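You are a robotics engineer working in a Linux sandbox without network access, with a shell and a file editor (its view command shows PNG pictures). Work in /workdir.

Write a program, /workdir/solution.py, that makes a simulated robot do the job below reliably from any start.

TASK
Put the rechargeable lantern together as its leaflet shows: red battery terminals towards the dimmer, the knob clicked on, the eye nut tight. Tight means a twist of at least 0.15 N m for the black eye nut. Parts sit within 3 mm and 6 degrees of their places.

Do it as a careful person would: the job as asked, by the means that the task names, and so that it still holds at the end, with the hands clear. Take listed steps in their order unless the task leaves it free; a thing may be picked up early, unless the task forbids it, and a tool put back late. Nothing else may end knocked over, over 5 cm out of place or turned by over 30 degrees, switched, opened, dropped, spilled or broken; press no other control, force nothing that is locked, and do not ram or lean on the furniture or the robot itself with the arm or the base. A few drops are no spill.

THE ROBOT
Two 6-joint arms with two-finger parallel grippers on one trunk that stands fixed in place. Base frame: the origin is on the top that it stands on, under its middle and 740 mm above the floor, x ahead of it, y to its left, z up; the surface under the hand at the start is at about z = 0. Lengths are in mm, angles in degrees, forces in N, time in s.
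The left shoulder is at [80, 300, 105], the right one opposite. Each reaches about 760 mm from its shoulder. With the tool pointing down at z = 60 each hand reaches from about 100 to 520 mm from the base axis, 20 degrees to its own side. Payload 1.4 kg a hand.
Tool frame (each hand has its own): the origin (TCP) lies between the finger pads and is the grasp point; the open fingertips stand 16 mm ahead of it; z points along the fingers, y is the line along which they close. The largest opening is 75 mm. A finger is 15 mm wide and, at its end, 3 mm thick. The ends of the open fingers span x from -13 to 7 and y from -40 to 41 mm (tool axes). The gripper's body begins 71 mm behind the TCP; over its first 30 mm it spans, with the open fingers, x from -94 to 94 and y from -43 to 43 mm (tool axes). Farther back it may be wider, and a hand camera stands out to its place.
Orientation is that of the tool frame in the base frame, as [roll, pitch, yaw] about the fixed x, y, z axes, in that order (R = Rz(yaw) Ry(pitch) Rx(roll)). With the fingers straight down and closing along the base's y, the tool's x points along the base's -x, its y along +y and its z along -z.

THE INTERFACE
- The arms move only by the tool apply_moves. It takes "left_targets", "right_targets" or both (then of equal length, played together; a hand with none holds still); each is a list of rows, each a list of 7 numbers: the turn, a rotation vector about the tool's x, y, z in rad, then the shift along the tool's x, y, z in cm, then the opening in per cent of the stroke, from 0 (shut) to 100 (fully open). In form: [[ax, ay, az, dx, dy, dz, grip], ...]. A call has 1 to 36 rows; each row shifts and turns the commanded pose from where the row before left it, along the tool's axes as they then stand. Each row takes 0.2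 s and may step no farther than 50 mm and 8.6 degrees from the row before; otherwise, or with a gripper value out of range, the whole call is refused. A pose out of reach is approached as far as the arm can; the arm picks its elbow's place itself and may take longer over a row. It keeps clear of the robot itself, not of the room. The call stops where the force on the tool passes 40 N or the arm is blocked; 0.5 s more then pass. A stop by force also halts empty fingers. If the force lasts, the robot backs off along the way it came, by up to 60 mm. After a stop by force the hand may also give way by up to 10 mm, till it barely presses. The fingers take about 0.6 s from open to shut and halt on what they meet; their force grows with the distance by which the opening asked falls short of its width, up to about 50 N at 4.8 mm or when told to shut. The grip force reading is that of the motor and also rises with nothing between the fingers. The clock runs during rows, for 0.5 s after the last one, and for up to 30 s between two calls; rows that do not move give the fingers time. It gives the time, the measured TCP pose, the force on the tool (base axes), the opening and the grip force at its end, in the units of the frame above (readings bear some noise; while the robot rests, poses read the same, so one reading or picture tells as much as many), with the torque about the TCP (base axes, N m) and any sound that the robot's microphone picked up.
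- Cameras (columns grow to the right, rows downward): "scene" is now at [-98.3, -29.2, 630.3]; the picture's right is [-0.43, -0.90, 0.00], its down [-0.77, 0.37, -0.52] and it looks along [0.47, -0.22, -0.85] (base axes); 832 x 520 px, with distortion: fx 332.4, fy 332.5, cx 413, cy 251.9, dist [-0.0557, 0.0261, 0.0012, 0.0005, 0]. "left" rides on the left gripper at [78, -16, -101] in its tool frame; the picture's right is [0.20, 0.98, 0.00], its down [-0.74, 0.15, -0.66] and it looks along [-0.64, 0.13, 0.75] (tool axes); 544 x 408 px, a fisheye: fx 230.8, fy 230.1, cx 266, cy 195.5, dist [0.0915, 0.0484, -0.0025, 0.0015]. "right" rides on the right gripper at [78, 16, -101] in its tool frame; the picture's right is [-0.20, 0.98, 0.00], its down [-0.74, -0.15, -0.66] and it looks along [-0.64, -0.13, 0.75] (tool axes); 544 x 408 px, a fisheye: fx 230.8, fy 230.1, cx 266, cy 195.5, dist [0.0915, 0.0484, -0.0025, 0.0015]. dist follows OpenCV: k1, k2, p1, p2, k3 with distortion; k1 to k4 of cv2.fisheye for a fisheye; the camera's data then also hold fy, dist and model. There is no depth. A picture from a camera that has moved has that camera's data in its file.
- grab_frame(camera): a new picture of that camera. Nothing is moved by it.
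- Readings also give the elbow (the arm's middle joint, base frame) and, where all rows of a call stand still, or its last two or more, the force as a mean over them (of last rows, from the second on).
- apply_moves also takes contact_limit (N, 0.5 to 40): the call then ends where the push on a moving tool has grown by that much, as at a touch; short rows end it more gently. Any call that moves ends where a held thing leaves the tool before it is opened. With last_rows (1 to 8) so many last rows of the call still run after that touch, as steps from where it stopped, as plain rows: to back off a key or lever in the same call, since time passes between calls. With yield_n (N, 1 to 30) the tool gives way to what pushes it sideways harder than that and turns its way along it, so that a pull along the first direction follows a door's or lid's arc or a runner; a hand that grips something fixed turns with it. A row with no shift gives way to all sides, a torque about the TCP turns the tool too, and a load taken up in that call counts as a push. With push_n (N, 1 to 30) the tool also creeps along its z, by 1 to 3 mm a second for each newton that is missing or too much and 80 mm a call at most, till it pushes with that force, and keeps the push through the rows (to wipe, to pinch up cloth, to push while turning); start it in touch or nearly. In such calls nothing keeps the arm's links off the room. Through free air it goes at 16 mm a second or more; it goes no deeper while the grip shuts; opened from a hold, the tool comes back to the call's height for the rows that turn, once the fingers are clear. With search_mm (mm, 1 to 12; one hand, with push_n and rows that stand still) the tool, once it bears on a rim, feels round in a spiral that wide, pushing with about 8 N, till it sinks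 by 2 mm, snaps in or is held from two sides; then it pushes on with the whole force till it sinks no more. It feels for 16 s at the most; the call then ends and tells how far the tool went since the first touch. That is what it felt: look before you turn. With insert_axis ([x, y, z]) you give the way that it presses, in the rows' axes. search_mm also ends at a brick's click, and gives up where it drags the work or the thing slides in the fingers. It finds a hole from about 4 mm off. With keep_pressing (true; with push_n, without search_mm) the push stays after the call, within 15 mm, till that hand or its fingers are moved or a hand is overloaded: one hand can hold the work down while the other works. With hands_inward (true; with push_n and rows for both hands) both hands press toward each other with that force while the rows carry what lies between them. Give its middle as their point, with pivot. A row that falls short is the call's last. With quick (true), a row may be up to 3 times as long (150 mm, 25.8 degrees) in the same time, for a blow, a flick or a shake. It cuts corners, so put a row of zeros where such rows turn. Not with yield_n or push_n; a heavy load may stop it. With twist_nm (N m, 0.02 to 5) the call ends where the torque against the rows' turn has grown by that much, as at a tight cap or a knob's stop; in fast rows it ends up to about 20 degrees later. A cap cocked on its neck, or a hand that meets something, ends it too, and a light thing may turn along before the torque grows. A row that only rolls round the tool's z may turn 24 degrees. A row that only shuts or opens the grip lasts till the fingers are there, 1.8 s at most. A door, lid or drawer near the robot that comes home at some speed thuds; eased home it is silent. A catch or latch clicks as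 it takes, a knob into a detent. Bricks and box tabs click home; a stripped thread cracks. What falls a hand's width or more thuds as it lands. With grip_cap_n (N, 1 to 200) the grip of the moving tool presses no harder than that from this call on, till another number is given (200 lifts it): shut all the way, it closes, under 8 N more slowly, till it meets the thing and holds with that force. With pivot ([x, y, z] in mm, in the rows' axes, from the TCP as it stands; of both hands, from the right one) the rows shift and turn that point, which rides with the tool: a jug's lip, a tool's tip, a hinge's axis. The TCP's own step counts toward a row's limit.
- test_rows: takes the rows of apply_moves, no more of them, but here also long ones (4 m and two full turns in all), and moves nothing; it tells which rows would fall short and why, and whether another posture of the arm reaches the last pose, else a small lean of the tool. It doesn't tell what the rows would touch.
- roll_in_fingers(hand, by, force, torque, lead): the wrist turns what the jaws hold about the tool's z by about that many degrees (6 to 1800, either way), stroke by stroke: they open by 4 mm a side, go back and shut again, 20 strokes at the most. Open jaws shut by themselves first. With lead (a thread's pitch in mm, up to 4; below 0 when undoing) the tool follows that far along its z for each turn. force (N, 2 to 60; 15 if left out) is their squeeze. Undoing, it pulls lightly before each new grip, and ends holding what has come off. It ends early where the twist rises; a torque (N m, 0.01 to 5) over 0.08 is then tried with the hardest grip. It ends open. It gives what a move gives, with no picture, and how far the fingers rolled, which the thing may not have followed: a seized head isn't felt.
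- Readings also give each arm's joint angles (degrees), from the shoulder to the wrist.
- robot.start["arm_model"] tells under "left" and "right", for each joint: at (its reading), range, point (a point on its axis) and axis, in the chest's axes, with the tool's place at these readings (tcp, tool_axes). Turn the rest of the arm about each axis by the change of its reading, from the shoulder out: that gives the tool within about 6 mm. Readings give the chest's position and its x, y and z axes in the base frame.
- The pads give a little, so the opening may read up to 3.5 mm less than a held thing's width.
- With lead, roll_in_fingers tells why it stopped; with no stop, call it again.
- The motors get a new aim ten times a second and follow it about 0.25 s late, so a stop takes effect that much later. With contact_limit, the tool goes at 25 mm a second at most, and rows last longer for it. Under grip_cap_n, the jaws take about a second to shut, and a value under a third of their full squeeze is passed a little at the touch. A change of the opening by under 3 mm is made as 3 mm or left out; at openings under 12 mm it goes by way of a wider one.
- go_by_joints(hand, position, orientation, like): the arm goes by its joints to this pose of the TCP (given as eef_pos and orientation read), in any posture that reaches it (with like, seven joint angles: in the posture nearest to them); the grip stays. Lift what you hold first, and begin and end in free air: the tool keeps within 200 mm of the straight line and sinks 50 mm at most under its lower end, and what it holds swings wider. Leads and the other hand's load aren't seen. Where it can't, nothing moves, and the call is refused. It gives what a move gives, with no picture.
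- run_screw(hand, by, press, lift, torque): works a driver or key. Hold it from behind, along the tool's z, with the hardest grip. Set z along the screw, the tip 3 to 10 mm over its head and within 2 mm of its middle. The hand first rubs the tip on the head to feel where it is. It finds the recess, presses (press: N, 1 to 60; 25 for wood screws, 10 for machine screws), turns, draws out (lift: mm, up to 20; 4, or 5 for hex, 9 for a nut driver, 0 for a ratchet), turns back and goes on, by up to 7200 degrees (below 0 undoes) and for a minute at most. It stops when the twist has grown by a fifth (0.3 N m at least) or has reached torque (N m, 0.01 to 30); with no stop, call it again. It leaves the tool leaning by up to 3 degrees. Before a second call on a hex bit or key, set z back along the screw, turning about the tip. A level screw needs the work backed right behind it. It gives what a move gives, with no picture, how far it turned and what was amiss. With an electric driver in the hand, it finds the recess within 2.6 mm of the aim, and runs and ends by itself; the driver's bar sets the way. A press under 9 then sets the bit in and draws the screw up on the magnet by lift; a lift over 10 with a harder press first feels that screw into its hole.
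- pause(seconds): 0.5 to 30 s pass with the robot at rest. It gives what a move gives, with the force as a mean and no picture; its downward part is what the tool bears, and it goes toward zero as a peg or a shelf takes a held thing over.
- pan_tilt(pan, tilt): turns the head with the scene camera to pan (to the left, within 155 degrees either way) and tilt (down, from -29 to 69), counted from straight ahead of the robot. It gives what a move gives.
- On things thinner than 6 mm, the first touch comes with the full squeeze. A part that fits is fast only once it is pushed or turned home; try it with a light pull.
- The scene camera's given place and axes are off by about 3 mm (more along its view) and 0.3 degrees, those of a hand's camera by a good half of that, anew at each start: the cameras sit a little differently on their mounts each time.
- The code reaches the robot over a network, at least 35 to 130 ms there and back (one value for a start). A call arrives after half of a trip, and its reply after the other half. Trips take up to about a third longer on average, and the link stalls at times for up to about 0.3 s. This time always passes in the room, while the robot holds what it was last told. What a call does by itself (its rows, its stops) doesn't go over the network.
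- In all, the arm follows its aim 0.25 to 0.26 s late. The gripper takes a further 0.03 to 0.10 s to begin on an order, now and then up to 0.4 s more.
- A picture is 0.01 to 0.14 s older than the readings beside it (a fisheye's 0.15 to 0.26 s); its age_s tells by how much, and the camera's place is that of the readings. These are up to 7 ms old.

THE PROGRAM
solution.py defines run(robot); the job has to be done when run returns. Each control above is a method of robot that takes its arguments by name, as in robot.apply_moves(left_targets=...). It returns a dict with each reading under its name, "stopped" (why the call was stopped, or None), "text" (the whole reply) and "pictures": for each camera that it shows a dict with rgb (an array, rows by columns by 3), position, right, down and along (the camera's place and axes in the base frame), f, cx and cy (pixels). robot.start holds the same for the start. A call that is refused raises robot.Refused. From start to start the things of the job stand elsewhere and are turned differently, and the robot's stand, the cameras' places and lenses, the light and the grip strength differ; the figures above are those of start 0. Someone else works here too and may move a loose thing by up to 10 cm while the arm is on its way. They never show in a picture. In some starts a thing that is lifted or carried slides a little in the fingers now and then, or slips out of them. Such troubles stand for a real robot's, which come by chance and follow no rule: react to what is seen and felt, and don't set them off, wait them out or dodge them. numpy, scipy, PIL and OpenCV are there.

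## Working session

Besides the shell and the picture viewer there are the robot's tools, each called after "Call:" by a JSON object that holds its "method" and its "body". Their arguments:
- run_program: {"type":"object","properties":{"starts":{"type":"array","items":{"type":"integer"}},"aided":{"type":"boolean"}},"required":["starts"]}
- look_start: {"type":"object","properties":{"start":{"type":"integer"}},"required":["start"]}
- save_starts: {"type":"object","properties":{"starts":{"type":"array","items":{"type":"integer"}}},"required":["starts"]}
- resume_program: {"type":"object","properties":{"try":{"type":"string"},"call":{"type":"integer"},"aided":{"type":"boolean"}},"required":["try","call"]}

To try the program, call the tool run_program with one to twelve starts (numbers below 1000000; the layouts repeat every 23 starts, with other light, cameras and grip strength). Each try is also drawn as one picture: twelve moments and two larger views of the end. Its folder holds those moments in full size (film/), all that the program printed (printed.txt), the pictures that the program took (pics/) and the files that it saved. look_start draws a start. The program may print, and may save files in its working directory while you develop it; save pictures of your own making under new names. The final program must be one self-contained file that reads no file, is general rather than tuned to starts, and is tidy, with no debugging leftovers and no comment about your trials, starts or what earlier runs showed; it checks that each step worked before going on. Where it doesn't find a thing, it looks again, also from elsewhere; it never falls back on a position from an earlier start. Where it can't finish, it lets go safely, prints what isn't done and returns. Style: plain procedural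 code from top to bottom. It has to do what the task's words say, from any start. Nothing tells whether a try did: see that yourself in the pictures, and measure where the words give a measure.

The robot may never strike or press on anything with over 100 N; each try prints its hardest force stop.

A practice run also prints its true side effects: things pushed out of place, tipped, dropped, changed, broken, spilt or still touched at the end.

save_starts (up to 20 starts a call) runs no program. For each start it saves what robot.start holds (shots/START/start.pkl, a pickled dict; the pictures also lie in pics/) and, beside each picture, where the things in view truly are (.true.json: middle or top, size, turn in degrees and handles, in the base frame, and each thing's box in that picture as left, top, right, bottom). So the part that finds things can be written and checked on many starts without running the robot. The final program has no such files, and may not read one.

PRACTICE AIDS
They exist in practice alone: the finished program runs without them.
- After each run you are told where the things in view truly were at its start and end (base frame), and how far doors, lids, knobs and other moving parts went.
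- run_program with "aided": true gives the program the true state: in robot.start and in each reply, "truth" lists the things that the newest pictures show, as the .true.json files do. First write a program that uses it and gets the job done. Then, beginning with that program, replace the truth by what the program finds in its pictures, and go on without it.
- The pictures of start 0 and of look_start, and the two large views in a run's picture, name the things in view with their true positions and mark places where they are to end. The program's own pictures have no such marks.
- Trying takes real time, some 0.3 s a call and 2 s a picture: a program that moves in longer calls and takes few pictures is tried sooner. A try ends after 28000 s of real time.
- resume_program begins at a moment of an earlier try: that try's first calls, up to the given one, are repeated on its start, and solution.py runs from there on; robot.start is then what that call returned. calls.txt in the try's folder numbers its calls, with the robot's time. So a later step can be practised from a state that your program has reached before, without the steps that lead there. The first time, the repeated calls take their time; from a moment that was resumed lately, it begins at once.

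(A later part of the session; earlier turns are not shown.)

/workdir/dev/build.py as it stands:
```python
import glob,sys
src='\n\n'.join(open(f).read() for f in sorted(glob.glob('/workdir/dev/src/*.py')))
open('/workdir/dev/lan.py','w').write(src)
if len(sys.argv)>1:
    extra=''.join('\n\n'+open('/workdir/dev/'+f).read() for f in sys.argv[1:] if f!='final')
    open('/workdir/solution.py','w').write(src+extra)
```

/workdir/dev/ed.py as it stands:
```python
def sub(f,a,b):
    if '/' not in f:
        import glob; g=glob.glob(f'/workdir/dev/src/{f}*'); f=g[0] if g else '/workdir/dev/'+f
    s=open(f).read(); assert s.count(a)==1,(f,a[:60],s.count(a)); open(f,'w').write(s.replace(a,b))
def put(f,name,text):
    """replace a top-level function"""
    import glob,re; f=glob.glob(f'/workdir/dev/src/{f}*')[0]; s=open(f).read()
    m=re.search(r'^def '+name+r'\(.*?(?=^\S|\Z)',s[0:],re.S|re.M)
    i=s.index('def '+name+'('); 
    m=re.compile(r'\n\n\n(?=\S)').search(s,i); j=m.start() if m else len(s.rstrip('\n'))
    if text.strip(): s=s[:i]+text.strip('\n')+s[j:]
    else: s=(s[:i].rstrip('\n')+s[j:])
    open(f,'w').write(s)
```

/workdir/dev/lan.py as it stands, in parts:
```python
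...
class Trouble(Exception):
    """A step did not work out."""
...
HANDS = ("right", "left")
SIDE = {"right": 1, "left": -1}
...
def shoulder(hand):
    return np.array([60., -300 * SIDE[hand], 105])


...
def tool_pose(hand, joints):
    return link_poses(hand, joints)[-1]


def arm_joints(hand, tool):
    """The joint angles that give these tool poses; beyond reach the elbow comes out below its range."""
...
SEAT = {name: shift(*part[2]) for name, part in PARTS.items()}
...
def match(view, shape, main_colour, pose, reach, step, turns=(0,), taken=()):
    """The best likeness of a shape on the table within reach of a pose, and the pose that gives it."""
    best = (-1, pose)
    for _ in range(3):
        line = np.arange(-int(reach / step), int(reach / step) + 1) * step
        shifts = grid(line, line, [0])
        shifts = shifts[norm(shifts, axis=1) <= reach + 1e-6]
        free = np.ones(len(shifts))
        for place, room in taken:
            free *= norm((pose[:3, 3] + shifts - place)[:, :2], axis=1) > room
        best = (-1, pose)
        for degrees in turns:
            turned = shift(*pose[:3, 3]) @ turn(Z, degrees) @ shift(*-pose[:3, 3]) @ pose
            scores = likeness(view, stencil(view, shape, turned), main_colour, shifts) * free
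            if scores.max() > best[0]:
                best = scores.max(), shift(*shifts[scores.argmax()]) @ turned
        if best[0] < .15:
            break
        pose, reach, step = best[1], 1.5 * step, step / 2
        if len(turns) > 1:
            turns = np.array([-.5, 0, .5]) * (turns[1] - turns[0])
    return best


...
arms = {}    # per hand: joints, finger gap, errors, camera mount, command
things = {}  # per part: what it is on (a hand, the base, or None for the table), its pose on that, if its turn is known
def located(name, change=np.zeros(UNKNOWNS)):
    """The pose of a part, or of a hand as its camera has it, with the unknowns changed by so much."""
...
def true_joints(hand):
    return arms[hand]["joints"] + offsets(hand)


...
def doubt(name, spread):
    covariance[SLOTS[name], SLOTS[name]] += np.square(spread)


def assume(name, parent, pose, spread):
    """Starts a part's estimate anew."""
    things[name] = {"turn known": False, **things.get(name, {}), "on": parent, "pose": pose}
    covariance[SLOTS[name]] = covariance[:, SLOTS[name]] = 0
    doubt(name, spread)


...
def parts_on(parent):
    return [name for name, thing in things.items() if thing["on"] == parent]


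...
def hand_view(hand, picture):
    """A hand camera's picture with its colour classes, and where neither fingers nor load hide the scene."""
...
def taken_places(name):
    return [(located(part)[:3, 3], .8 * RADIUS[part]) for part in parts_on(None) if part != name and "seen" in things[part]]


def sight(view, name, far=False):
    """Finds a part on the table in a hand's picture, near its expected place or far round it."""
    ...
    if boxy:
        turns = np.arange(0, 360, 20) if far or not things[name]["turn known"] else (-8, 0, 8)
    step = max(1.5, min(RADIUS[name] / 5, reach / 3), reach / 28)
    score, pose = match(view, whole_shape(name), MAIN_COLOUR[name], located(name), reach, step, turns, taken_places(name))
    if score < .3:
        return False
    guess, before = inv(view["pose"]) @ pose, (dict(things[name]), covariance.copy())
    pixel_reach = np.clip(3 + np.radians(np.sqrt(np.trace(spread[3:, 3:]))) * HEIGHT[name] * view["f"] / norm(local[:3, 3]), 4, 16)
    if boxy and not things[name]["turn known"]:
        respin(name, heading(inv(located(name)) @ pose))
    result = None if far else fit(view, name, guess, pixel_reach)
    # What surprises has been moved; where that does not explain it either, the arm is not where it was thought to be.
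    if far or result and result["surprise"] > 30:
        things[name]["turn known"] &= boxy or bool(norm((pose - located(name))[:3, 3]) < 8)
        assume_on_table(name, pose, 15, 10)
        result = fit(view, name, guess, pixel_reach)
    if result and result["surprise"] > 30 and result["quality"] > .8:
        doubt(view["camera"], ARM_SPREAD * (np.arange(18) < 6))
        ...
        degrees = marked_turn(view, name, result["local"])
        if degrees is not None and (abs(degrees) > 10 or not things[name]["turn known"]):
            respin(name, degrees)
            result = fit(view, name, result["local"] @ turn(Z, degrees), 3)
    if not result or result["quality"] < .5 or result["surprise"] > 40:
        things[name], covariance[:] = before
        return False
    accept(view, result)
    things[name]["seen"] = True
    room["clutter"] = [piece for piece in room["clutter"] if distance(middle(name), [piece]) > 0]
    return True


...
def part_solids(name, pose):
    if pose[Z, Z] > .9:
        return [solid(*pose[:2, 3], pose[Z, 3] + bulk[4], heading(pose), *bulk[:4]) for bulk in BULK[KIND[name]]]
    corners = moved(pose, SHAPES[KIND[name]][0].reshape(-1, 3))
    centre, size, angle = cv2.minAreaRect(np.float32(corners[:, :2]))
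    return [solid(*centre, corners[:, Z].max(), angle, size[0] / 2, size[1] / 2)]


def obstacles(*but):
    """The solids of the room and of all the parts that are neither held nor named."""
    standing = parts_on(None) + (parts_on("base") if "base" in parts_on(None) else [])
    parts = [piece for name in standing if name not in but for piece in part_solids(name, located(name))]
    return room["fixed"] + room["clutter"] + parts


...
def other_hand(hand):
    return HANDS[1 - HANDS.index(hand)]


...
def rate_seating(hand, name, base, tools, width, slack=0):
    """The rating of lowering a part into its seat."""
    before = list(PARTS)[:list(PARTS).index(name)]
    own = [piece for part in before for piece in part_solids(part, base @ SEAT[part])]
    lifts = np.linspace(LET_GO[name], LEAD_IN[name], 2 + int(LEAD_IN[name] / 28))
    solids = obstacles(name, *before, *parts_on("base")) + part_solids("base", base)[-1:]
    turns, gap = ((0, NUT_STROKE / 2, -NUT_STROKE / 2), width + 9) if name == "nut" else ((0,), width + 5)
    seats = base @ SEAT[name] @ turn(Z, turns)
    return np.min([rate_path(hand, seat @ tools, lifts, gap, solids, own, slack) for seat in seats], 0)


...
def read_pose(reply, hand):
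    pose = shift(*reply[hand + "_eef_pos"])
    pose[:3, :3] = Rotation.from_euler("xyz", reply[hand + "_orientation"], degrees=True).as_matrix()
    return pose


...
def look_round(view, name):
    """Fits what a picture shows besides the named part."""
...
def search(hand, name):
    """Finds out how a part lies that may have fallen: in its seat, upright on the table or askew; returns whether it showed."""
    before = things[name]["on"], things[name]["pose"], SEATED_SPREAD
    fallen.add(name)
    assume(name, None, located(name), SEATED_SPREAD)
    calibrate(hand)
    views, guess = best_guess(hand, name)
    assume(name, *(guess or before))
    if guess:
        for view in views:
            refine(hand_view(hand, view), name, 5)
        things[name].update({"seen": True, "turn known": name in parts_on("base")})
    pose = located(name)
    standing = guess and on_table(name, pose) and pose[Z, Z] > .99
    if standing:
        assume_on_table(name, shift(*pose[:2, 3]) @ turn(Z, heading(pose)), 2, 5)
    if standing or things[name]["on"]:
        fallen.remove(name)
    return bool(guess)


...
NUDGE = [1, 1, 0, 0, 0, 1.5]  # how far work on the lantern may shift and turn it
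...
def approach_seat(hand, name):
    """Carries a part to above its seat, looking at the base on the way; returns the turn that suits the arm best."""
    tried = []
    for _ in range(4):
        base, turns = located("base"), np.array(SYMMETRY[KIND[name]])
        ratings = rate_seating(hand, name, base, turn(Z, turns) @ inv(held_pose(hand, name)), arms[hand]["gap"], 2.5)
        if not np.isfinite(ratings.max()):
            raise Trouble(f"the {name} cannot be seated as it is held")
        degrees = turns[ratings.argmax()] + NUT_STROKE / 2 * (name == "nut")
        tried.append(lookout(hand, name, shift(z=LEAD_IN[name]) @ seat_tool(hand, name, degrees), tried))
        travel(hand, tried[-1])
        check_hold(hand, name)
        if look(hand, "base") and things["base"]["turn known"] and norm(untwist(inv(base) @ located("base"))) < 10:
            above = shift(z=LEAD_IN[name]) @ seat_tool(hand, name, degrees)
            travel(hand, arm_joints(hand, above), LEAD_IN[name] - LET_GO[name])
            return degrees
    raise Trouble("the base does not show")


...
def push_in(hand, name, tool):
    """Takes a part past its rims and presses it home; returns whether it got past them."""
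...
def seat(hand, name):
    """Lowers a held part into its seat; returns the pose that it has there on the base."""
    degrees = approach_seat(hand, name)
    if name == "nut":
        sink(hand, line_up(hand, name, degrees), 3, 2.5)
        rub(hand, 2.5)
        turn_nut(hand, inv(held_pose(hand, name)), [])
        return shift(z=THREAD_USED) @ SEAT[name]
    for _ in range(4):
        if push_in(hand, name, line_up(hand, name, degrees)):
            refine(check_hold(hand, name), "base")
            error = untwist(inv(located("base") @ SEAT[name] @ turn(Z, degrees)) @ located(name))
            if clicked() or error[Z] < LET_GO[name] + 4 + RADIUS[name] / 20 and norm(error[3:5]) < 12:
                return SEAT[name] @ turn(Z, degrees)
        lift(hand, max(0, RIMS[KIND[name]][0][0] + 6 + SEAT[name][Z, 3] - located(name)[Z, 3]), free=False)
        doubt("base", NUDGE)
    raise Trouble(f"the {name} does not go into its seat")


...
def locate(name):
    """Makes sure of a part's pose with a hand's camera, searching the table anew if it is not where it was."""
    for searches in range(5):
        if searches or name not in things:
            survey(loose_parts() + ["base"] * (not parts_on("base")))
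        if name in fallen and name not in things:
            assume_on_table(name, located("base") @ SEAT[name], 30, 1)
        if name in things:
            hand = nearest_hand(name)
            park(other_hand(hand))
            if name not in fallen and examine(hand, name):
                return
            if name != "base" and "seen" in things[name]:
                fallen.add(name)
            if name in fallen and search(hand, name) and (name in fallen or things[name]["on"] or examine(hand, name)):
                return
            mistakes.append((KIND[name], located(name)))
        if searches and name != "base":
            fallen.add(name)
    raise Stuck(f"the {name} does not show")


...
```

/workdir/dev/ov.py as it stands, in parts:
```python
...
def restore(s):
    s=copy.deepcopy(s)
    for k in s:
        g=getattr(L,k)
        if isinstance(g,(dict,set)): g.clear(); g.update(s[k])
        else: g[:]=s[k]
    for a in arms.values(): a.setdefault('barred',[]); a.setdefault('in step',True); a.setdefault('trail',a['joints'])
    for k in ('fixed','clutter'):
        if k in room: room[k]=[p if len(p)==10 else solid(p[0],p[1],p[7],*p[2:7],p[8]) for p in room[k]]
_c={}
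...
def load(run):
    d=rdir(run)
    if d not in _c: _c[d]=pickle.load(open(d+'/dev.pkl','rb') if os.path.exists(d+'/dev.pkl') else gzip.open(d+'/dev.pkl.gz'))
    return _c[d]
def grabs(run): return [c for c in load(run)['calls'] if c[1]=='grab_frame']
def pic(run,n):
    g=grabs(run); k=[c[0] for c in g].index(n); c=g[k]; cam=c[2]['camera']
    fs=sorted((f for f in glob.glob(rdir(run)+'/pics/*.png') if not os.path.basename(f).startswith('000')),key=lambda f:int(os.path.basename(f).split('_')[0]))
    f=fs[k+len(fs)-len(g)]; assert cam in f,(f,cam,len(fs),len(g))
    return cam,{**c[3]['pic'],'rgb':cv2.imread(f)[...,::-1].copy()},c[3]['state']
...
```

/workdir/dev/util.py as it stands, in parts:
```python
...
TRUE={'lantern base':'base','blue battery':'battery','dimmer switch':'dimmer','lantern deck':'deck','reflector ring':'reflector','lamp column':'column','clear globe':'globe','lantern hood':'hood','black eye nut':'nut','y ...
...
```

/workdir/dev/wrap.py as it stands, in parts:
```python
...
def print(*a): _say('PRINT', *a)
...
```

```bash
cd /workdir/dev && python3 - <<'E'
from ed import *
sub('60','''    solids = obstacles(name, *before, *parts_on("base")) + part_solids("base", base)[-1:]
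''','''    solids = obstacles(name, *before, *parts_on("base")) + part_solids("base", base)[-1:]
    solids += part_solids("knob", base @ SEAT["knob"]) * ("knob" in before)
''')
sub('85','''    for _ in range(4):
        if push_in(''','''    for _ in range(3):
        if push_in(''')
sub('85','''        doubt("base", NUDGE)
    raise Trouble(f"the {name} does not go''','''        doubt("base", NUDGE)
    arms[hand]["barred"].append(true_joints(hand))
    raise Trouble(f"the {name} does not go''')
E
python3 build.py; ./sm 25_119 25_121 25_110 25_130 | cut -c1-170; grep -E "sits\(" /workdir/runs/025_*/log.txt | grep -E "batt|dimm" | sed -E 's/.*start([0-9]+).log.txt:\[ *([0-9]+)\] *sits\([a-z]*,([a-z]*)[a-z ]*\) -> (.)[a-z]* *(q[0-9.]*) (s[0-9]*).*/\1:\2 \3 \4 \5 \6;/' | tr '\n' ' '
```

```text
== 25_119
[ 6] survey((base,first battery,second battery,dimmer,deck,knob),((0.4,base,<321.2,236.1,0.0,0>),(0.8,base,<383.1,9.4,0.0,0>),(0.2
[ 34] DONE 'tern base', [379.0, 8.0, 79.0], 116.0, 0, [0.0, 159.0]
[ 81] DONE 'e battery', [204.0, -80.0, 17.0], -76.0, 0, [0.0, 35.0]
0.87 0.89 0.88 0.91 [ 138] -> True on base fallen False mid [391.98 -19.37 21.52] lean 0 TRUE [388.0, -17.0, 22.0] 116.0 2
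[ 138] DONE 'e battery', [388.0, -17.0, 22.0], 116.0, 2, [4.0, 40.0]
0.73 0.75 0.74 [ 290] -> True on base fallen False mid [416.98 22.16 30.83] lean 0 TRUE [413.0, 25.0, 31.0] 116.0 0
[ 290] DONE 'er switch', [413.0, 25.0, 31.0], 116.0, 0, [4.0, 58.0]
[ 343] DONE 'tern deck', [380.0, 8.0, 42.0], 115.0, 0, [24.0, 59.0]
[ 394] DONE 'mmer knob', [414.0, 25.0, 56.0], 65.0, 0, [48.0, 63.0]
[ 451] DONE 'ctor ring', [379.0, 7.0, 54.0], -87.0, 0, [47.0, 60.0]
[ 502] DONE 'mp column', [379.0, 8.0, 91.0], 99.0, 0, [59.0, 123.0]
[ 548] DONE 'ear globe', [379.0, 8.0, 89.0], 21.0, 0, [47.0, 131.0]
[ 598] DONE 'tern hood', [379.0, 8.0, 139.0], -93.0, 0, [125.0, 152.0]
[ 939] DONE 'k eye nut', [373.0, 15.0, 167.0], -10.0, 0, [152.0, 183.0]
[ 939] PRINT The lantern is together.
== 25_121
[ 6] survey((base,first battery,second battery,dimmer,deck,knob),((0.4,base,<298.4,-25.0,0.0,0>),(0.8,base,<328.8,-455.3,0.0,0>),(
[ 44] DONE 'tern base', [344.0, -396.0, 79.0], 152.0, 0, [0.0, 159.0]
[ 89] DONE 'e battery', [133.0, -96.0, 17.0], 92.0, 0, [0.0, 35.0]
[ 134] DONE 'e battery', [366.0, -411.0, 21.0], 152.0, 0, [4.0, 39.0]
0.73 0.74 [ 183] -> True on base fallen False mid [ 360.28 -409.34 31.05] lean 0 TRUE [362.0, -363.0, 31.0] -28.0 0
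[ 183] DONE 'er switch', [362.0, -363.0, 31.0], -28.0, 0, [4.0, 58.0]
[ 235] DONE 'tern deck', [345.0, -396.0, 42.0], 152.0, 0, [24.0, 59.0]
[ 277] DONE 'mmer knob', [362.0, -362.0, 56.0], -22.0, 0, [48.0, 63.0]
[ 316] DONE 'ctor ring', [345.0, -396.0, 54.0], -107.0, 0, [47.0, 60.0]
[ 366] DONE 'mp column', [344.0, -396.0, 91.0], -8.0, 0, [59.0, 123.0]
[ 411] DONE 'ear globe', [346.0, -396.0, 89.0], 15.0, 0, [47.0, 131.0]
[ 453] DONE 'tern hood', [345.0, -396.0, 139.0], 98.0, 0, [125.0, 152.0]
[ 752] DONE 'k eye nut', [344.0, -395.0, 167.0], -8.0, 0, [152.0, 183.0]
[ 752] PRINT The lantern is together.
== 25_110
[ 6] survey((base,first battery,second battery,dimmer,deck,knob),((0.4,base,<349.2,-110.4,0.0,0>),(0.9,base,<458.1,-256.0,0.0,0>),
[ 35] DONE 'tern base', [451.0, -259.0, 79.0], 124.0, 0, [0.0, 159.0]
[ 78] !! stopped in row 6 (right hand): the held thing left the tool; the commanded pose is now the measured one
[ 78]  the right hand was stopped: stopped in row 6 (right hand): the held thing left the tool; the commanded pose is now the meas
1.00 0.98 1.00 [ 93] -> True on None fallen True mid [ 248.99 -540.64 11. ] lean 86 TRUE [255.0, -537.0, 11.0] 38.0 90
[ 93] right tilt 41/1 > -45/0 lean 86 > 0
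[ 108] -> <280.0,-560.0,0.0,0> lean 0
0.96 0.96 0.96 [ 127] -> True on None fallen False mid [ 281.81 -562.49 17.5 ] lean 0 TRUE [289.0, -559.0, 17.0] 0.0 0
[ 182] DONE 'e battery', [434.0, -238.0, 21.0], 124.0, 0, [4.0, 39.0]
[ 227] DONE 'e battery', [434.0, -238.0, 21.0], 124.0, 0, [4.0, 39.0]
0.72 0.73 0.75 [ 286] -> True on base fallen False mid [ 478.78 -239.17 30.77] lean 0 TRUE [482.0, -237.0, 31.0] 123.0 0
[ 286] DONE 'er switch', [482.0, -237.0, 31.0], 123.0, 0, [4.0, 58.0]
[ 338] DONE 'tern deck', [451.0, -258.0, 42.0], 124.0, 0, [24.0, 59.0]
[ 384] DONE 'mmer knob', [483.0, -237.0, 56.0], 50.0, 0, [48.0, 63.0]
[ 421] DONE 'ctor ring', [451.0, -257.0, 54.0], 108.0, 0, [47.0, 60.0]
[ 482] DONE 'mp column', [451.0, -258.0, 91.0], 89.0, 0, [59.0, 123.0]
[ 525] DONE 'ear globe', [452.0, -258.0, 89.0], 14.0, 0, [47.0, 131.0]
[ 564] DONE 'tern hood', [451.0, -258.0, 139.0], -132.0, 0, [125.0, 152.0]
[ 856] DONE 'k eye nut', [450.0, -258.0, 167.0], -22.0, 0, [152.0, 183.0]
[ 856] PRINT The lantern is together.
== 25_130
[ 6] survey((base,first battery,second battery,dimmer,deck,knob),((0.4,base,<159.6,-206.2,0.0,0>),(0.9,base,<284.1,6.0,0.0,0>),(0.
[ 44] DONE 'tern base', [277.0, 8.0, 79.0], 33.0, 0, [0.0, 159.0]
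[ 112] DONE 'e battery', [242.0, 123.0, 17.0], 147.0, 0, [0.0, 35.0]
[ 162] DONE 'e battery', [253.0, -3.0, 22.0], 32.0, 1, [4.0, 39.0]
[ 209] DONE 'er switch', [298.0, -25.0, 31.0], -148.0, 0, [4.0, 58.0]
[ 270] DONE 'tern deck', [278.0, 9.0, 42.0], 32.0, 0, [24.0, 59.0]
[ 315] DONE 'mmer knob', [298.0, -24.0, 56.0], 151.0, 0, [48.0, 63.0]
[ 354] DONE 'ctor ring', [277.0, 7.0, 54.0], 125.0, 0, [47.0, 60.0]
[ 404] DONE 'mp column', [277.0, 7.0, 91.0], -15.0, 0, [59.0, 123.0]
[ 439] DONE 'ear globe', [277.0, 9.0, 89.0], 17.0, 0, [47.0, 131.0]
[ 479] DONE 'tern hood', [277.0, 9.0, 139.0], 139.0, 0, [125.0, 152.0]
[ 494] survey((nut)) t=53
[ 826] DONE 'k eye nut', [275.0, 5.0, 167.0], -168.0, 0, [152.0, 183.0]
[ 826] PRINT The lantern is together.
110:182 first T q0.89 s2; 110:227 second T q0.91 s1; 110:277 dimmer F q0.54 s1; 114:353 first T q0.74 s1; 114:399 second T q0.85 s1; 114:461 dimmer T q0.86 s0; 115:81 first T q0.90 s0; 115:126 second T q0.93 s1; 115:194 dimmer T q0.76 s3; 117:87 first T q0.92 s1; 117:158 second T q0.89 s3; 117:205 dimmer T q0.90 s1; 118:124 first T q0.96 s0; 118:169 second T q0.92 s1; 118:232 dimmer T q0.83 s2; 119:81 first T q0.90 s1; 119:129 second F q0.66 s0; 119:281 dimmer F q0.62 s4; 120:83 first F q0.71 s1; 120:342 second T q0.83 s2; 120:555 dimmer T q0.77 s1; 121:89 first T q0.83 s1; 121:134 second T q0.77 s1; 121:174 dimmer F q0.60 s1; 122:160 first T q0.94 s1; 122:236 second T q0.84 s1; 122:336 dimmer T q0.86 s1; 130:112 first T q0.76 s1; 130:162 second T q0.97 s2; 130:209 dimmer T q0.81 s1; 
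```

```bash
cd /workdir/dev && SKIP='zzz' W=200 ./lg 25_121 16 50 | grep -E "sight|refine|errors|survey|examine"; python3 - <<'E'
from ov import *
D=load('25_121'); last={}
for n,k,kw,c in D['calls'][:60]:
    for t in c.get('truth') or []:
        if t['name'] in TRUE and 'batt' not in t['name'] and last.get(t['name'])!=t['centre']: print(n,t['name'],t['centre']); last[t['name']]=t['centre']
E
```

```text
[ 28] examine(right,base)
[ 31] sight(right,base) -> True m0.88 q0.90 s26 q0.88 s26 <335.0,-445.6,0.0,139>
[ 31] sight(right,dimmer) -> False m0.29 <440.1,-413.1,0.0,-7>
[ 34] sight(right,base) -> True m0.78 q0.85 s4 <332.9,-445.1,0.0,141>
[ 34] sight(right,column) -> False m0.01 <286.3,-700.0,0.0,0>
[ 34] sight(right,knob) -> False m0.05 <356.3,-312.1,0.0,0>
[ 38] sight(right,base) -> True m0.93 q0.95 s5 <333.3,-444.6,0.0,142>
[ 38] sight(right,hood) -> True m0.94 q0.90 s21 <134.1,-423.0,0.0,0>
[ 38] sight(right,first battery) -> True m0.57 q0.83 s37 q0.84 s2 <226.7,-207.6,-0.0,65>
[ 38] sight(right,dimmer) -> False m0.36 q0.08 s1 <440.1,-413.1,0.0,-7>
[ 38] sight(right,knob) -> False m0.12 <356.3,-312.1,0.0,0>
[ 41] sight(right,base) -> True m0.77 q0.90 s13 <337.5,-440.2,-0.0,143>
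[ 41] sight(right,dimmer) -> False m0.30 <440.1,-413.1,0.0,-7>
[ 41] sight(right,knob) -> False m0.39 q0.30 s37 q0.33 s0 <356.3,-312.1,0.0,0>
[ 44] sight(right,base) -> True m0.71 q0.92 s11 <337.0,-441.0,-0.0,143>
[ 44] sight(right,dimmer) -> False m0.30 <440.1,-413.1,0.0,-7>
[ 44] sight(right,column) -> False m0.07 <286.3,-700.0,0.0,0>
[ 44] sight(right,knob) -> False m0.00 <356.3,-312.1,0.0,0>
[ 44] -> True errors [-8.51 0.55 -0.74 -1.57 -0.54 -3.37] [ 1.26 1.68 -3.41 -0.13 -0.24 -0.05]
[ 44] examine(right,first battery)
[ 47] sight(right,first battery) -> True m0.74 q0.92 s6 <223.6,-208.2,-0.0,65>
[ 47] sight(right,deck) -> True m0.77 q0.93 s84 q0.94 s2 q0.94 s2 <344.5,-62.9,0.0,77>
[ 47] sight(right,hood) -> True m0.96 q0.78 s2 <133.0,-425.9,0.0,0>
[ 47] sight(right,knob) -> False m0.07 <356.3,-312.1,0.0,0>
[ 47] -> True errors [-8.33 0.36 -0.55 -1.53 -0.51 -3.42] [ 1.17 1.72 -3.48 -0.13 -0.3 -0.06]
1 lantern base [327.0, -456.0, 79.0]
1 dimmer switch [438.0, -414.0, 27.0]
1 lantern deck [298.0, -24.0, 18.0]
1 reflector ring [210.0, -619.0, 7.0]
1 lamp column [285.0, -700.0, 32.0]
1 clear globe [537.0, -626.0, 42.0]
1 lantern hood [143.0, -413.0, 14.0]
1 yellow dimmer knob [355.0, -315.0, 8.0]
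1 black eye nut [449.0, -664.0, 15.0]
18 lantern leaflet [568.0, -318.0, 133.0]
30 lantern base [344.0, -396.0, 79.0]
```

```bash
cd /workdir/dev && python3 - <<'E'
from ed import *
sub('40','''    if boxy and not things[name]["turn known"]:
        respin''','''    # A part may have been moved since another camera saw it, so no single one settles the arm's bearings.
    if view["camera"] not in things[name]["seen by"]:
        doubt(name, norm((pose - located(name))[:3, 3]) * np.array([1, 1, 0, 0, 0, 0]))
    if boxy and not things[name]["turn known"]:
        respin''')
sub('40','''    things[name]["seen"] = True''','''    things[name]["seen by"] = {view["camera"], *things[name]["seen by"]}''')
sub('40','''part != name and "seen" in things[part]]''','''part != name and things[part]["seen by"]]''')
sub('40','''{"turn known": False, **things''','''{"turn known": False, "seen by": (), **things''')
sub('80','''{"seen": True, ''','''{"seen by": {hand}, ''')
sub('90','''"seen" in things[name]''','''things[name]["seen by"]''')
sub('ov.py',"    for k in ('fixed'","    for t in things.values(): t.setdefault('seen by',HANDS if 'seen' in t else ())\n    for k in ('fixed'")
E
grep -n '"seen"' src/*; python3 build.py; cat > cal.py <<'E'
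from ov import *
import ov
# replay the first looks of each run with the present code
for d in sorted(glob.glob('/workdir/runs/02[345]_*')):
    if not os.path.exists(d+'/dev.pkl.gz'): continue
    D=load(d); G=[c for c in grabs(d) if c[2]['camera']!='scene'][:6]
    if not G: continue
    h=G[0][2]['camera']; restore(G[0][3]['state']); tr={}
    for c in G:
        if c[2]['camera']!=h: break
        cam,p,s=pic(d,c[0]); p['joints']=s['arms'][h]['joints']; arms[h]['gap']=s['arms'][h]['gap']
        v=hand_view(h,p); sight(v,'base') or sight(v,'base',far=True); look_round(v,'base')
    for n,k,kw,c in D['calls'][:G[-1][0]]:
        for t in c.get('truth') or []: tr[TRUE.get(t['name'])]=t['centre']
    print(d[-3:],h[0],'old',D['end']['arms'][h]['errors'][:6].round(1),'new',arms[h]['errors'][:6].round(1),'base err',(located('base')[:2,3]-tr['base'][:2]).round(),sum(bool(t['seen by']) for t in things.values()),'other',D['end']['arms'][other_hand(h)]['errors'][:6].round(1))
    ov._c.clear()
E
python3 cal.py
```

```text
src/55_survey.py:76:    seen = room["seen"] = np.maximum(room.get("seen", -1), table_map(views))
104 r old [ 0.   0.2  0.3  1.6 -0.2 -2.4] new [ 0.3  0.6 -0.   1.3 -0.1 -2.4] base err [-6. -0.] 7 other [0. 0. 0. 0. 0. 0.]
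108 r old [-0.9 -0.1  0.4  0.9  1.  -0. ] new [-0.9  0.4 -0.4  1.2  1.1 -0.1] base err [ 1. -4.] 8 other [ 0.8 -1.4  1.4 -2.9  0.4  3.3]
112 r old [ 0.7 -0.1  0.1 -0.5  0.9  1.4] new [-0.3 -0.1  0.  -0.6  0.9  1.4] base err [ 5. -3.] 9 other [-0.8  0.9 -0.4  2.1  1.8 -2.1]
t47 r old [-1.1  0.1  0.3  1.5 -0.4 -1. ] new [-1.1  0.2  0.1  1.4 -0.3 -1.2] base err [-3. -3.] 9 other [-0.1  0.3  0.5 -0.6 -1.7 -1.8]
103 r old [-1.1  0.7 -0.2  4.5 -1.5 -3.8] new [-1.5  0.4  0.5  3.8 -1.5 -4. ] base err [-14.  -5.] 9 other [ 1.2 -1.3  2.1 -0.1  0.5  0.1]
108 r old [-1.2 -0.   0.4  1.   1.  -0.1] new [-0.5  0.3 -0.2  1.2  1.1 -0.2] base err [-0. -3.] 8 other [ 1.6 -0.6  0.8 -2.8  0.8  3.8]
111 r old [ 0.6  0.7 -0.5 -0.5  0.8 -1.4] new [ 0.3  0.5 -0.1 -0.7  0.8 -1.8] base err [3. 1.] 6 other [ 0.8  0.2 -0.1  0.   2.2 -4.4]
t47 r old [-1.2  0.3  0.2  1.4 -0.5 -1.1] new [-0.8  0.3  0.1  1.2 -0.3 -1.1] base err [-2. -3.] 7 other [-0.1  0.1  0.7 -0.8 -1.7 -1.6]
109 r old [ 0.   0.5 -0.8 -1.  -1.  -1.6] new [ 0.8  0.5 -0.9 -0.7 -0.7 -1.6] base err [5. 7.] 10 other [-0. -0. -0. -0. -0. -0.]
110 r old [-0.   0.4 -0.2  1.7  0.9  0.6] new [ 0.1  0.5 -0.4  1.5  0.9  0.5] base err [-3. -1.] 8 other [0. 0. 0. 0. 0. 0.]
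114 r old [-1.3  0.7  0.5  3.6  1.5  1.3] new [-0.1  0.1  1.4  3.   1.4  0.7] base err [-15.  -2.] 8 other [ 1.2 -0.3  0.4 -0.7 -0.1  0.3]
115 r old [ 0.9 -0.1  0.2  0.2  1.4 -3.2] new [ 0.7  0.2 -0.   0.2  1.2 -3.2] base err [-2. -2.] 10 other [-0. -0. -0. -0. -0. -0.]
117 r old [-0.8  0.2  0.1  1.  -0.6 -4. ] new [-0.5  0.   0.2  0.7 -0.8 -4.2] base err [-3. -2.] 7 other [ 1.6 -0.5  0.3 -1.6  0.6 -0.7]
118 r old [-1.3  0.1  0.5  1.9 -0.8  3.3] new [-0.4  0.1  0.3  1.9 -0.9  3.1] base err [-9.  3.] 8 other [ 3.3  0.5 -0.6 -3.7 -3.1  0.2]
119 l old [-1.1  0.2  0.5  0.1 -0.9  7.7] new [-0.9 -0.1  0.6  0.  -1.   7.6] base err [ 3. -3.] 7 other [ 0.9  0.4 -0.7 -0.7  2.3 -0.6]
120 r old [ 1.3  0.4 -0.3 -2.5  1.6 -1. ] new [ 1.2  0.6 -0.9 -2.4  1.6 -0.7] base err [11.  4.] 7 other [-1.4  0.4 -0.1 -0.2 -0.9 -0.1]
121 r old [-8.1  0.2 -0.4 -1.6 -0.4 -3.4] new [-0.4  0.2 -0.4 -1.6 -0.6 -3.6] base err [ 9. -3.] 7 other [-0. -0. -0. -0. -0. -0.]
122 r old [ 0.2  0.5 -0.   0.9  0.3 -0.3] new [-0.3  0.4 -0.1  0.8  0.6 -0.3] base err [-1. -3.] 5 other [-0.9  0.1  0.3  2.   0.1  1.2]
130 l old [ 0.3  0.7 -0.5 -1.2  1.   0.8] new [ 0.6  0.3  0.  -1.6  1.   0.5] base err [ 5. -3.] 7 other [ 0.1  0.3 -0.1 -1.2  0.2 -5.1]
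```

```bash
cd /workdir/dev && python3 - <<'E'
from ov import *
import ov
for d in sorted(glob.glob('/workdir/runs/02[345]_*')):
    if not os.path.exists(d+'/dev.pkl.gz'): continue
    D=load(d)
    if len(D['snaps'])<3: continue
    tr={}
    for n,k,kw,c in D['calls'][:D['snaps'][0][0]]:
        for t in c.get('truth') or []: tr[TRUE.get(t['name'])]=t['centre']
    o=d[-3:]
    for s in (D['snaps'][0][2],D['snaps'][2][2]):
        e=[t['pose'][:2,3]-tr[n][:2] for n,t in s['things'].items() if n in tr and not t['on'] and ('seen' in t or s is D['snaps'][0][2])]
        o+=f" {np.median(e,0).round(1)} mad {np.median(abs(e-np.median(e,0)),0).round(1)} n{len(e)}"
    print(o,s['arms']['right']['errors'][:6].round(1))
    ov._c.clear()
E
```

```text
103 [-3.   5.9] mad [1.9 3.9] n9 [-14.4  -2.5] mad [0.5 2.8] n7 [-1.2  0.8  0.   4.1 -1.4 -3.9]
108 [ 2.  -1.8] mad [0.7 1. ] n9 [-2.  -5.2] mad [1.2 0.6] n7 [-0.5  0.2 -0.   1.1  1.2 -0.1]
111 [3.9 4.7] mad [0.9 0.9] n9 [1.6 4.4] mad [0.8 0.9] n6 [ 0.5  0.5 -0.1 -0.8  0.8 -1.6]
t47 [ 1.2 -4.4] mad [1.2 1.4] n9 [-3.  -5.4] mad [1.2 1.5] n6 [-0.9  0.2  0.1  1.2 -0.5 -1.1]
110 [4.7 2.9] mad [1.3 2.2] n9 [-4.3 -1.6] mad [0.2 0.4] n6 [-0.   0.4 -0.2  1.5  0.7  0.6]
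114 [-4.4 -2.2] mad [2.3 4.1] n9 [-11.3  -2.4] mad [2.  0.3] n6 [-0.5  0.9  0.5  3.1  1.7  1.2]
115 [ 5.7 -0.8] mad [5.  4.2] n9 [-1.8 -0.3] mad [3.1 1.7] n8 [ 1.   0.2 -0.1  0.2  1.2 -3.2]
117 [ 0.8 -2. ] mad [1.3 1.5] n9 [-2.2 -2.8] mad [0.2 0.2] n5 [-0.5  0.   0.1  0.9 -0.8 -4.3]
118 [3.6 0.5] mad [1.2 1.3] n9 [-8.3 -2.1] mad [1.3 1.4] n8 [-1.1  0.3  0.1  1.9 -0.9  3.4]
119 [4.4 0.7] mad [2.4 0.6] n9 [ 4.  -0.8] mad [2.  1.3] n5 [-0. -0. -0. -0. -0. -0.]
120 [8.5 3.4] mad [2.5 2.5] n9 [12.7  5.1] mad [0.7 1.9] n6 [ 1.2  0.7 -1.  -2.3  1.5 -1. ]
121 [2.  1.2] mad [0.9 0.6] n9 [  1.6 -17.9] mad [23.9 12.7] n4 [-8.2  0.6 -0.8 -1.6 -0.5 -3.5]
122 [4.1 0.1] mad [4.2 1.1] n9 [-3.9  0.7] mad [1.  1.3] n6 [ 0.   0.1  0.4  0.5  0.3 -0.3]
130 [2.8 5. ] mad [2.9 4.5] n9 [ 7.4 -1.2] mad [0.7 0.2] n6 [ 0.1  0.6 -0.8 -1.   0.3 -5. ]
```

```bash
cd /workdir/dev && python3 - <<'E'
from ov import *
import ov
H=np.array([0, 3.8, 98.6, 78, 90, 0])
for d in sorted(glob.glob('/workdir/runs/02[0-5]_*')):
    if not os.path.exists(d+'/dev.pkl.gz'): continue
    D=load(d)
    if len(D['snaps'])<3 or D['snaps'][0][1]!='base': continue
    tr={}
    for n,k,kw,c in D['calls'][:D['snaps'][1][0]]:
        for t in c.get('truth') or []: tr[TRUE.get(t['name'])]=t['centre']
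    if not tr: continue
    s=D['snaps'][1][2]; h=[h for h in HANDS if s['arms'][h]['calibrated']][0]
    e=np.array([t['pose'][:2,3]-tr[n][:2] for n,t in s['things'].items() if n in tr and not t['on'] and 'seen' in t])
    off=s['arms'][h]['errors'][:6]; q0=arm_joints(h,read_pose(D['start'],h))
    # rigid fit: rotation about shoulder + shift
    P=np.array([tr[n][:2] for n,t in s['things'].items() if n in tr and not t['on'] and 'seen' in t])-shoulder(h)[:2]
    A=np.concatenate([[[1,0,-p[1]],[0,1,p[0]]] for p in P]); x=np.linalg.lstsq(A,e.ravel(),rcond=None)[0]
    off=off.copy(); off[0]-=SIDE[h]*np.degrees(x[2])
    print(d[-3:],h[0],len(e),'shift',x[:2].round(1),'off',off.round(1),'home',(tool_pose(h,H+off)-tool_pose(h,H))[:3,3].round(1),'start',(tool_pose(h,q0+off)-tool_pose(h,q0))[:3,3].round(1))
    ov._c.clear()
E
```

```text
100 r 3 shift [11.2 -4. ] off [ 1.1 -0.1 -0.2 -2.6  2.7 -3.8] home [11.8 -5.9 -0.1] start [11.7 -4.1 -0.1]
101 r 8 shift [-2. -4.] off [ 0.5  0.6 -0.3  0.6  1.5 -5.5] home [-0.7 -6.6 -0.5] start [-0.9 -5.9 -1.5]
102 r 5 shift [7.2 0.2] off [-0.1 -0.  -0.1 -1.6  0.1 -0.9] home [ 7.1 -1.2 -0.9] start [ 7.1 -1.3 -0.9]
103 r 6 shift [-14.4   0.5] off [-0.6  0.7  0.1  3.9 -1.7 -4.2] home [-16.2  -0.8   0.5] start [-16.2  -2.   -0.5]
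104 r 5 shift [-5.1 -2.7] off [-0.3  0.5 -0.1  1.3 -0.  -2.4] home [-4.8 -2.9 -0.7] start [-4.8 -3.  -0.7]
105 r 6 shift [-10.    1.5] off [-0.4  0.6  0.2  2.7  0.   1.7] home [-11.9  -0.5  -0.6] start [-11.9  -1.3  -1.5]
106 r 5 shift [19.9 -2.2] off [ 0.2  0.  -0.4 -4.1  1.4 -2.4] home [18.8 -4.7 -1.2] start [18.6 -4.2 -1.4]
108 r 6 shift [-1.5  1.1] off [ 0.1  0.7 -0.7  1.2  1.1 -0.2] home [-2.  -3.1  0.9] start [-2.3 -2.9 -0.2]
111 r 3 shift [4.9 1.4] off [-0.1  0.5 -0.2 -0.7  0.7 -1.7] home [ 4.  -3.8 -1.9] start [ 3.8 -3.9 -2.8]
112 r 6 shift [ 4.  -1.2] off [ 0.3 -0.3  0.5 -0.8  0.9  1.4] home [ 1.4 -0.5 -1.2] start [ 1.5 -0.1 -0.9]
t47 r 6 shift [-4.2 -0.3] off [-0.5  0.3  0.1  1.4 -0.4 -1.3] home [-5.9 -1.6 -0.2] start [-5.9 -2.4 -0.6]
103 r 6 shift [-14.4   0.4] off [-0.7  0.8  0.1  3.9 -1.6 -4.3] home [-16.   -1.2   0.6] start [-16.2  -2.4  -0.4]
108 r 6 shift [-1.8  1.7] off [ 0.1  0.7 -0.6  1.1  1.1 -0.3] home [-1.8 -2.9  0.4] start [-2.1 -2.7 -0.7]
111 r 3 shift [4.9 1.3] off [-0.1  0.5 -0.2 -0.8  0.7 -1.7] home [ 4.1 -3.8 -2. ] start [ 4. -4. -3.]
t47 r 5 shift [-2.  -1.1] off [-0.4  0.4  0.   1.2 -0.2 -1. ] home [-4.9 -1.8 -0.6] start [-5.  -2.4 -1.1]
110 r 6 shift [-0.8 -2. ] off [ 0.   0.9 -0.9  1.6  0.9  0.5] home [-2.3 -2.1  1. ] start [-3.3  1.   1.2]
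114 r 6 shift [-6.7  0.3] off [-0.3  2.7 -2.8  4.7  1.2 -0. ] home [-6.7 -4.5  3.7] start [-8.1  4.5 -1.3]
115 r 7 shift [ 0.4 -4.3] off [ 0.   0.1 -0.1  0.2  1.3 -3.1] home [-0.2 -6.2  0.2] start [-3.3 -4.1  1. ]
117 r 5 shift [-1.1 -1. ] off [-0.3  0.2  0.   0.7 -0.8 -4.1] home [-2.8 -2.1 -0.4] start [-2.9 -2.6 -0.8]
118 r 7 shift [-6.5  0.4] off [-0.8  0.4 -0.   1.8 -0.9  3. ] home [-7.3  1.6  0.1] start [-4.9  8.7 -1.3]
119 l 5 shift [ 1.5 -5.2] off [-0.6 -0.1  0.5  0.  -0.9  7.5] home [-1.8 -5.9 -1.4] start [-1.7 -5.  -1.2]
120 r 6 shift [15.3 -0.1] off [ 0.3  0.6 -0.9 -2.4  1.6 -1. ] home [14.3 -3.9 -0.7] start [13.9 -3.3 -2. ]
121 r 2 shift [ 8.3 -0.3] off [ 0.5  0.5 -0.7 -1.6 -0.5 -3.4] home [10.   1.2 -0.6] start [  6.  -11.9   0.3]
122 r 4 shift [-2.   1.4] off [ 0.3  0.4 -0.1  0.8  0.5 -0.1] home [-2.5 -0.4 -0.5] start [-2.6  0.  -1.2]
130 l 4 shift [ 8.  -0.3] off [-0.   0.1  0.1 -1.6  0.9  0.3] home [ 6.3  2.6 -2.2] start [ 6.7  1.3 -2.3]
```

```bash
cd /workdir/dev; ls; wc -l src/*; cat src/10_geometry.py
```

```text
bl.py
bl2.py
bt.py
build.py
c1.py
c2.py
c3.py
c4.py
cal.py
chk.py
cm.py
cm2.py
e1.py
e2.py
e3.py
e4.py
e5.py
ed.py
el.py
el2.py
el3.py
exp.py
exp_collect.py
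exp_drop.py
fg.py
fz.py
hv.py
jl.py
kin.py
lan.py
lg
lu.py
mont.py
mv.py
ov.py
pe.py
ph.py
pk.py
q1.py
rel.py
sc.py
sc2.py
sc3.py
sm
src
src_022
src_024
src_025
t1.py
t2.py
t3.py
t4.py
t5.py
t6.py
t7.py
t8.py
tb.py
tr.py
util.py
v0.py
wb.py
wrap.py
x0.py
   129 src/10_geometry.py
   174 src/20_shapes.py
   216 src/30_pictures.py
   302 src/40_estimate.py
   114 src/50_room.py
   128 src/52_fallen.py
   175 src/55_survey.py
   328 src/60_plan.py
   204 src/70_motion.py
   145 src/80_look.py
   347 src/85_handle.py
   158 src/90_run.py
  2420 total
"""Puts the rechargeable lantern together in the order of its leaflet.

The head camera finds the parts.  The hand cameras then fit each part's shape to its picture, which also
calibrates the arms.  Every part is picked, measured in the fingers, felt into its seat and checked there.
Lengths are in mm and angles in degrees; a pose is a 4 x 4 matrix in the base frame.
"""
import contextlib
import functools
import re

import cv2
import numpy as np
from numpy.linalg import inv, norm
from scipy.linalg import block_diag
from scipy.ndimage import gaussian_filter1d, minimum_filter
from scipy.spatial.transform import Rotation


class Trouble(Exception):
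    """A step did not work out."""


class Stuck(Exception):
    """The job cannot be finished."""


# ---------------------------------------------------------------- poses and arms

X, Y, Z = 0, 1, 2
HANDS = ("right", "left")
SIDE = {"right": 1, "left": -1}
JOINT_LOW = np.array([-148., -88, 24, -88, 2, -118])
JOINT_HIGH = np.array([173., 118, 175, 88, 178, 118])

dice = np.random.default_rng(1)


def shift(x=0., y=0., z=0.):
    place = np.stack(np.broadcast_arrays(x, y, z), -1)
    pose = np.tile(np.eye(4), place.shape[:-1] + (1, 1))
    pose[..., :3, 3] = place
    return pose


def turn(axis, degrees):
    angle = np.radians(degrees)
    pose = np.tile(np.eye(4), np.shape(angle) + (1, 1))
    i, j = (axis + 1) % 3, (axis + 2) % 3
    pose[..., i, i] = pose[..., j, j] = np.cos(angle)
    pose[..., j, i], pose[..., i, j] = np.sin(angle), -np.sin(angle)
    return pose


def twist(six):
    """The pose made of a shift and a rotation vector."""
    six = np.asarray(six, float)
    pose = shift(six[..., 0], six[..., 1], six[..., 2])
    turns = Rotation.from_rotvec(six[..., 3:].reshape(-1, 3), degrees=True).as_matrix()
    pose[..., :3, :3] = turns.reshape(six.shape[:-1] + (3, 3))
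    return pose


def untwist(pose):
    turns = Rotation.from_matrix(pose[..., :3, :3].reshape(-1, 3, 3)).as_rotvec(degrees=True)
    return np.concatenate([pose[..., :3, 3], turns.reshape(pose.shape[:-2] + (3,))], -1)


def moved(pose, points):
    return points @ np.swapaxes(pose[..., :3, :3], -1, -2) + pose[..., None, :3, 3]


def grid(*axes):
    return np.stack(np.meshgrid(*axes, indexing="ij"), -1).reshape(-1, len(axes))


def ramp(value, zero, one):
    return np.clip((value - zero) / (one - zero), 0, 1)


def heading(pose):
    return np.degrees(np.arctan2(pose[1, 0], pose[0, 0]))


def shoulder(hand):
    return np.array([60., -300 * SIDE[hand], 105])


def link_poses(hand, joints):
    """The frames of upper arm, forearm, wrist and tool."""
    q, side = np.moveaxis(joints, -1, 0), SIDE[hand]
    upper = shift(*shoulder(hand)) @ turn(Z, side * q[0]) @ shift(x=20) @ turn(Y, q[1])
    fore = upper @ shift(z=264) @ turn(Y, q[2])
    wrist = fore @ shift(-60, 0, 245) @ turn(Y, q[3])
    tool = wrist @ shift(z=74) @ turn(X, side * (q[4] - 90)) @ turn(Z, side * q[5]) @ shift(44, 0, 166.3)
    return upper, fore, wrist, tool


def tool_pose(hand, joints):
    return link_poses(hand, joints)[-1]


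def arm_joints(hand, tool):
    """The joint angles that give these tool poses; beyond reach the elbow comes out below its range."""
    side = SIDE[hand]
    wrist = (tool @ shift(-44, 0, -166.3))[..., :3, 3] - shoulder(hand)
    swing = np.degrees(np.arctan2(wrist[..., 1], wrist[..., 0]))
    local = turn(Z, -swing) @ tool
    pitch = (np.arctan2(local[..., 0, 2], local[..., 2, 2]) + .6) % (2 * np.pi) - .6
    out = norm(wrist[..., :2], axis=-1) - 20 - 74 * np.sin(pitch)
    up = wrist[..., 2] - 74 * np.cos(pitch)
    fore = np.hypot(60, 245)
    bend = np.arccos(np.clip((out ** 2 + up ** 2 - 264 ** 2 - fore ** 2) / (2 * 264 * fore), -1, 1))
    lean = np.degrees(np.arctan2(out, up) - np.arctan2(fore * np.sin(bend), 264 + fore * np.cos(bend)))
    elbow = np.degrees(bend + np.arctan2(60, 245))
    sway = np.degrees(np.arcsin(-local[..., 1, 2].clip(-1, 1)))
    roll = np.degrees(np.arctan2(local[..., 1, 0], local[..., 1, 1]))
    return np.stack([side * swing, lean, elbow, np.degrees(pitch) - lean - elbow, 90 + side * sway, side * roll], -1)


def joint_room(joints):
    """How far a posture is from the joints' limits, and from having the wrist over the shoulder."""
    lean, elbow, pitch = np.moveaxis(np.radians(np.cumsum(joints[..., 1:4], -1)), -1, 0)
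    out = 20 + 264 * np.sin(lean) + 245 * np.sin(elbow) - 60 * np.cos(elbow) + 74 * np.sin(pitch)
    return np.minimum(np.minimum(joints - JOINT_LOW, JOINT_HIGH - joints).min(-1), (out - 70) / 4)


def pointing_down(yaw, tilt):
    """The tool with its camera towards yaw; a tilt above 0 raises the camera's side."""
    return turn(Z, np.add(yaw, 180)) @ turn(Y, np.add(tilt, 180))
```

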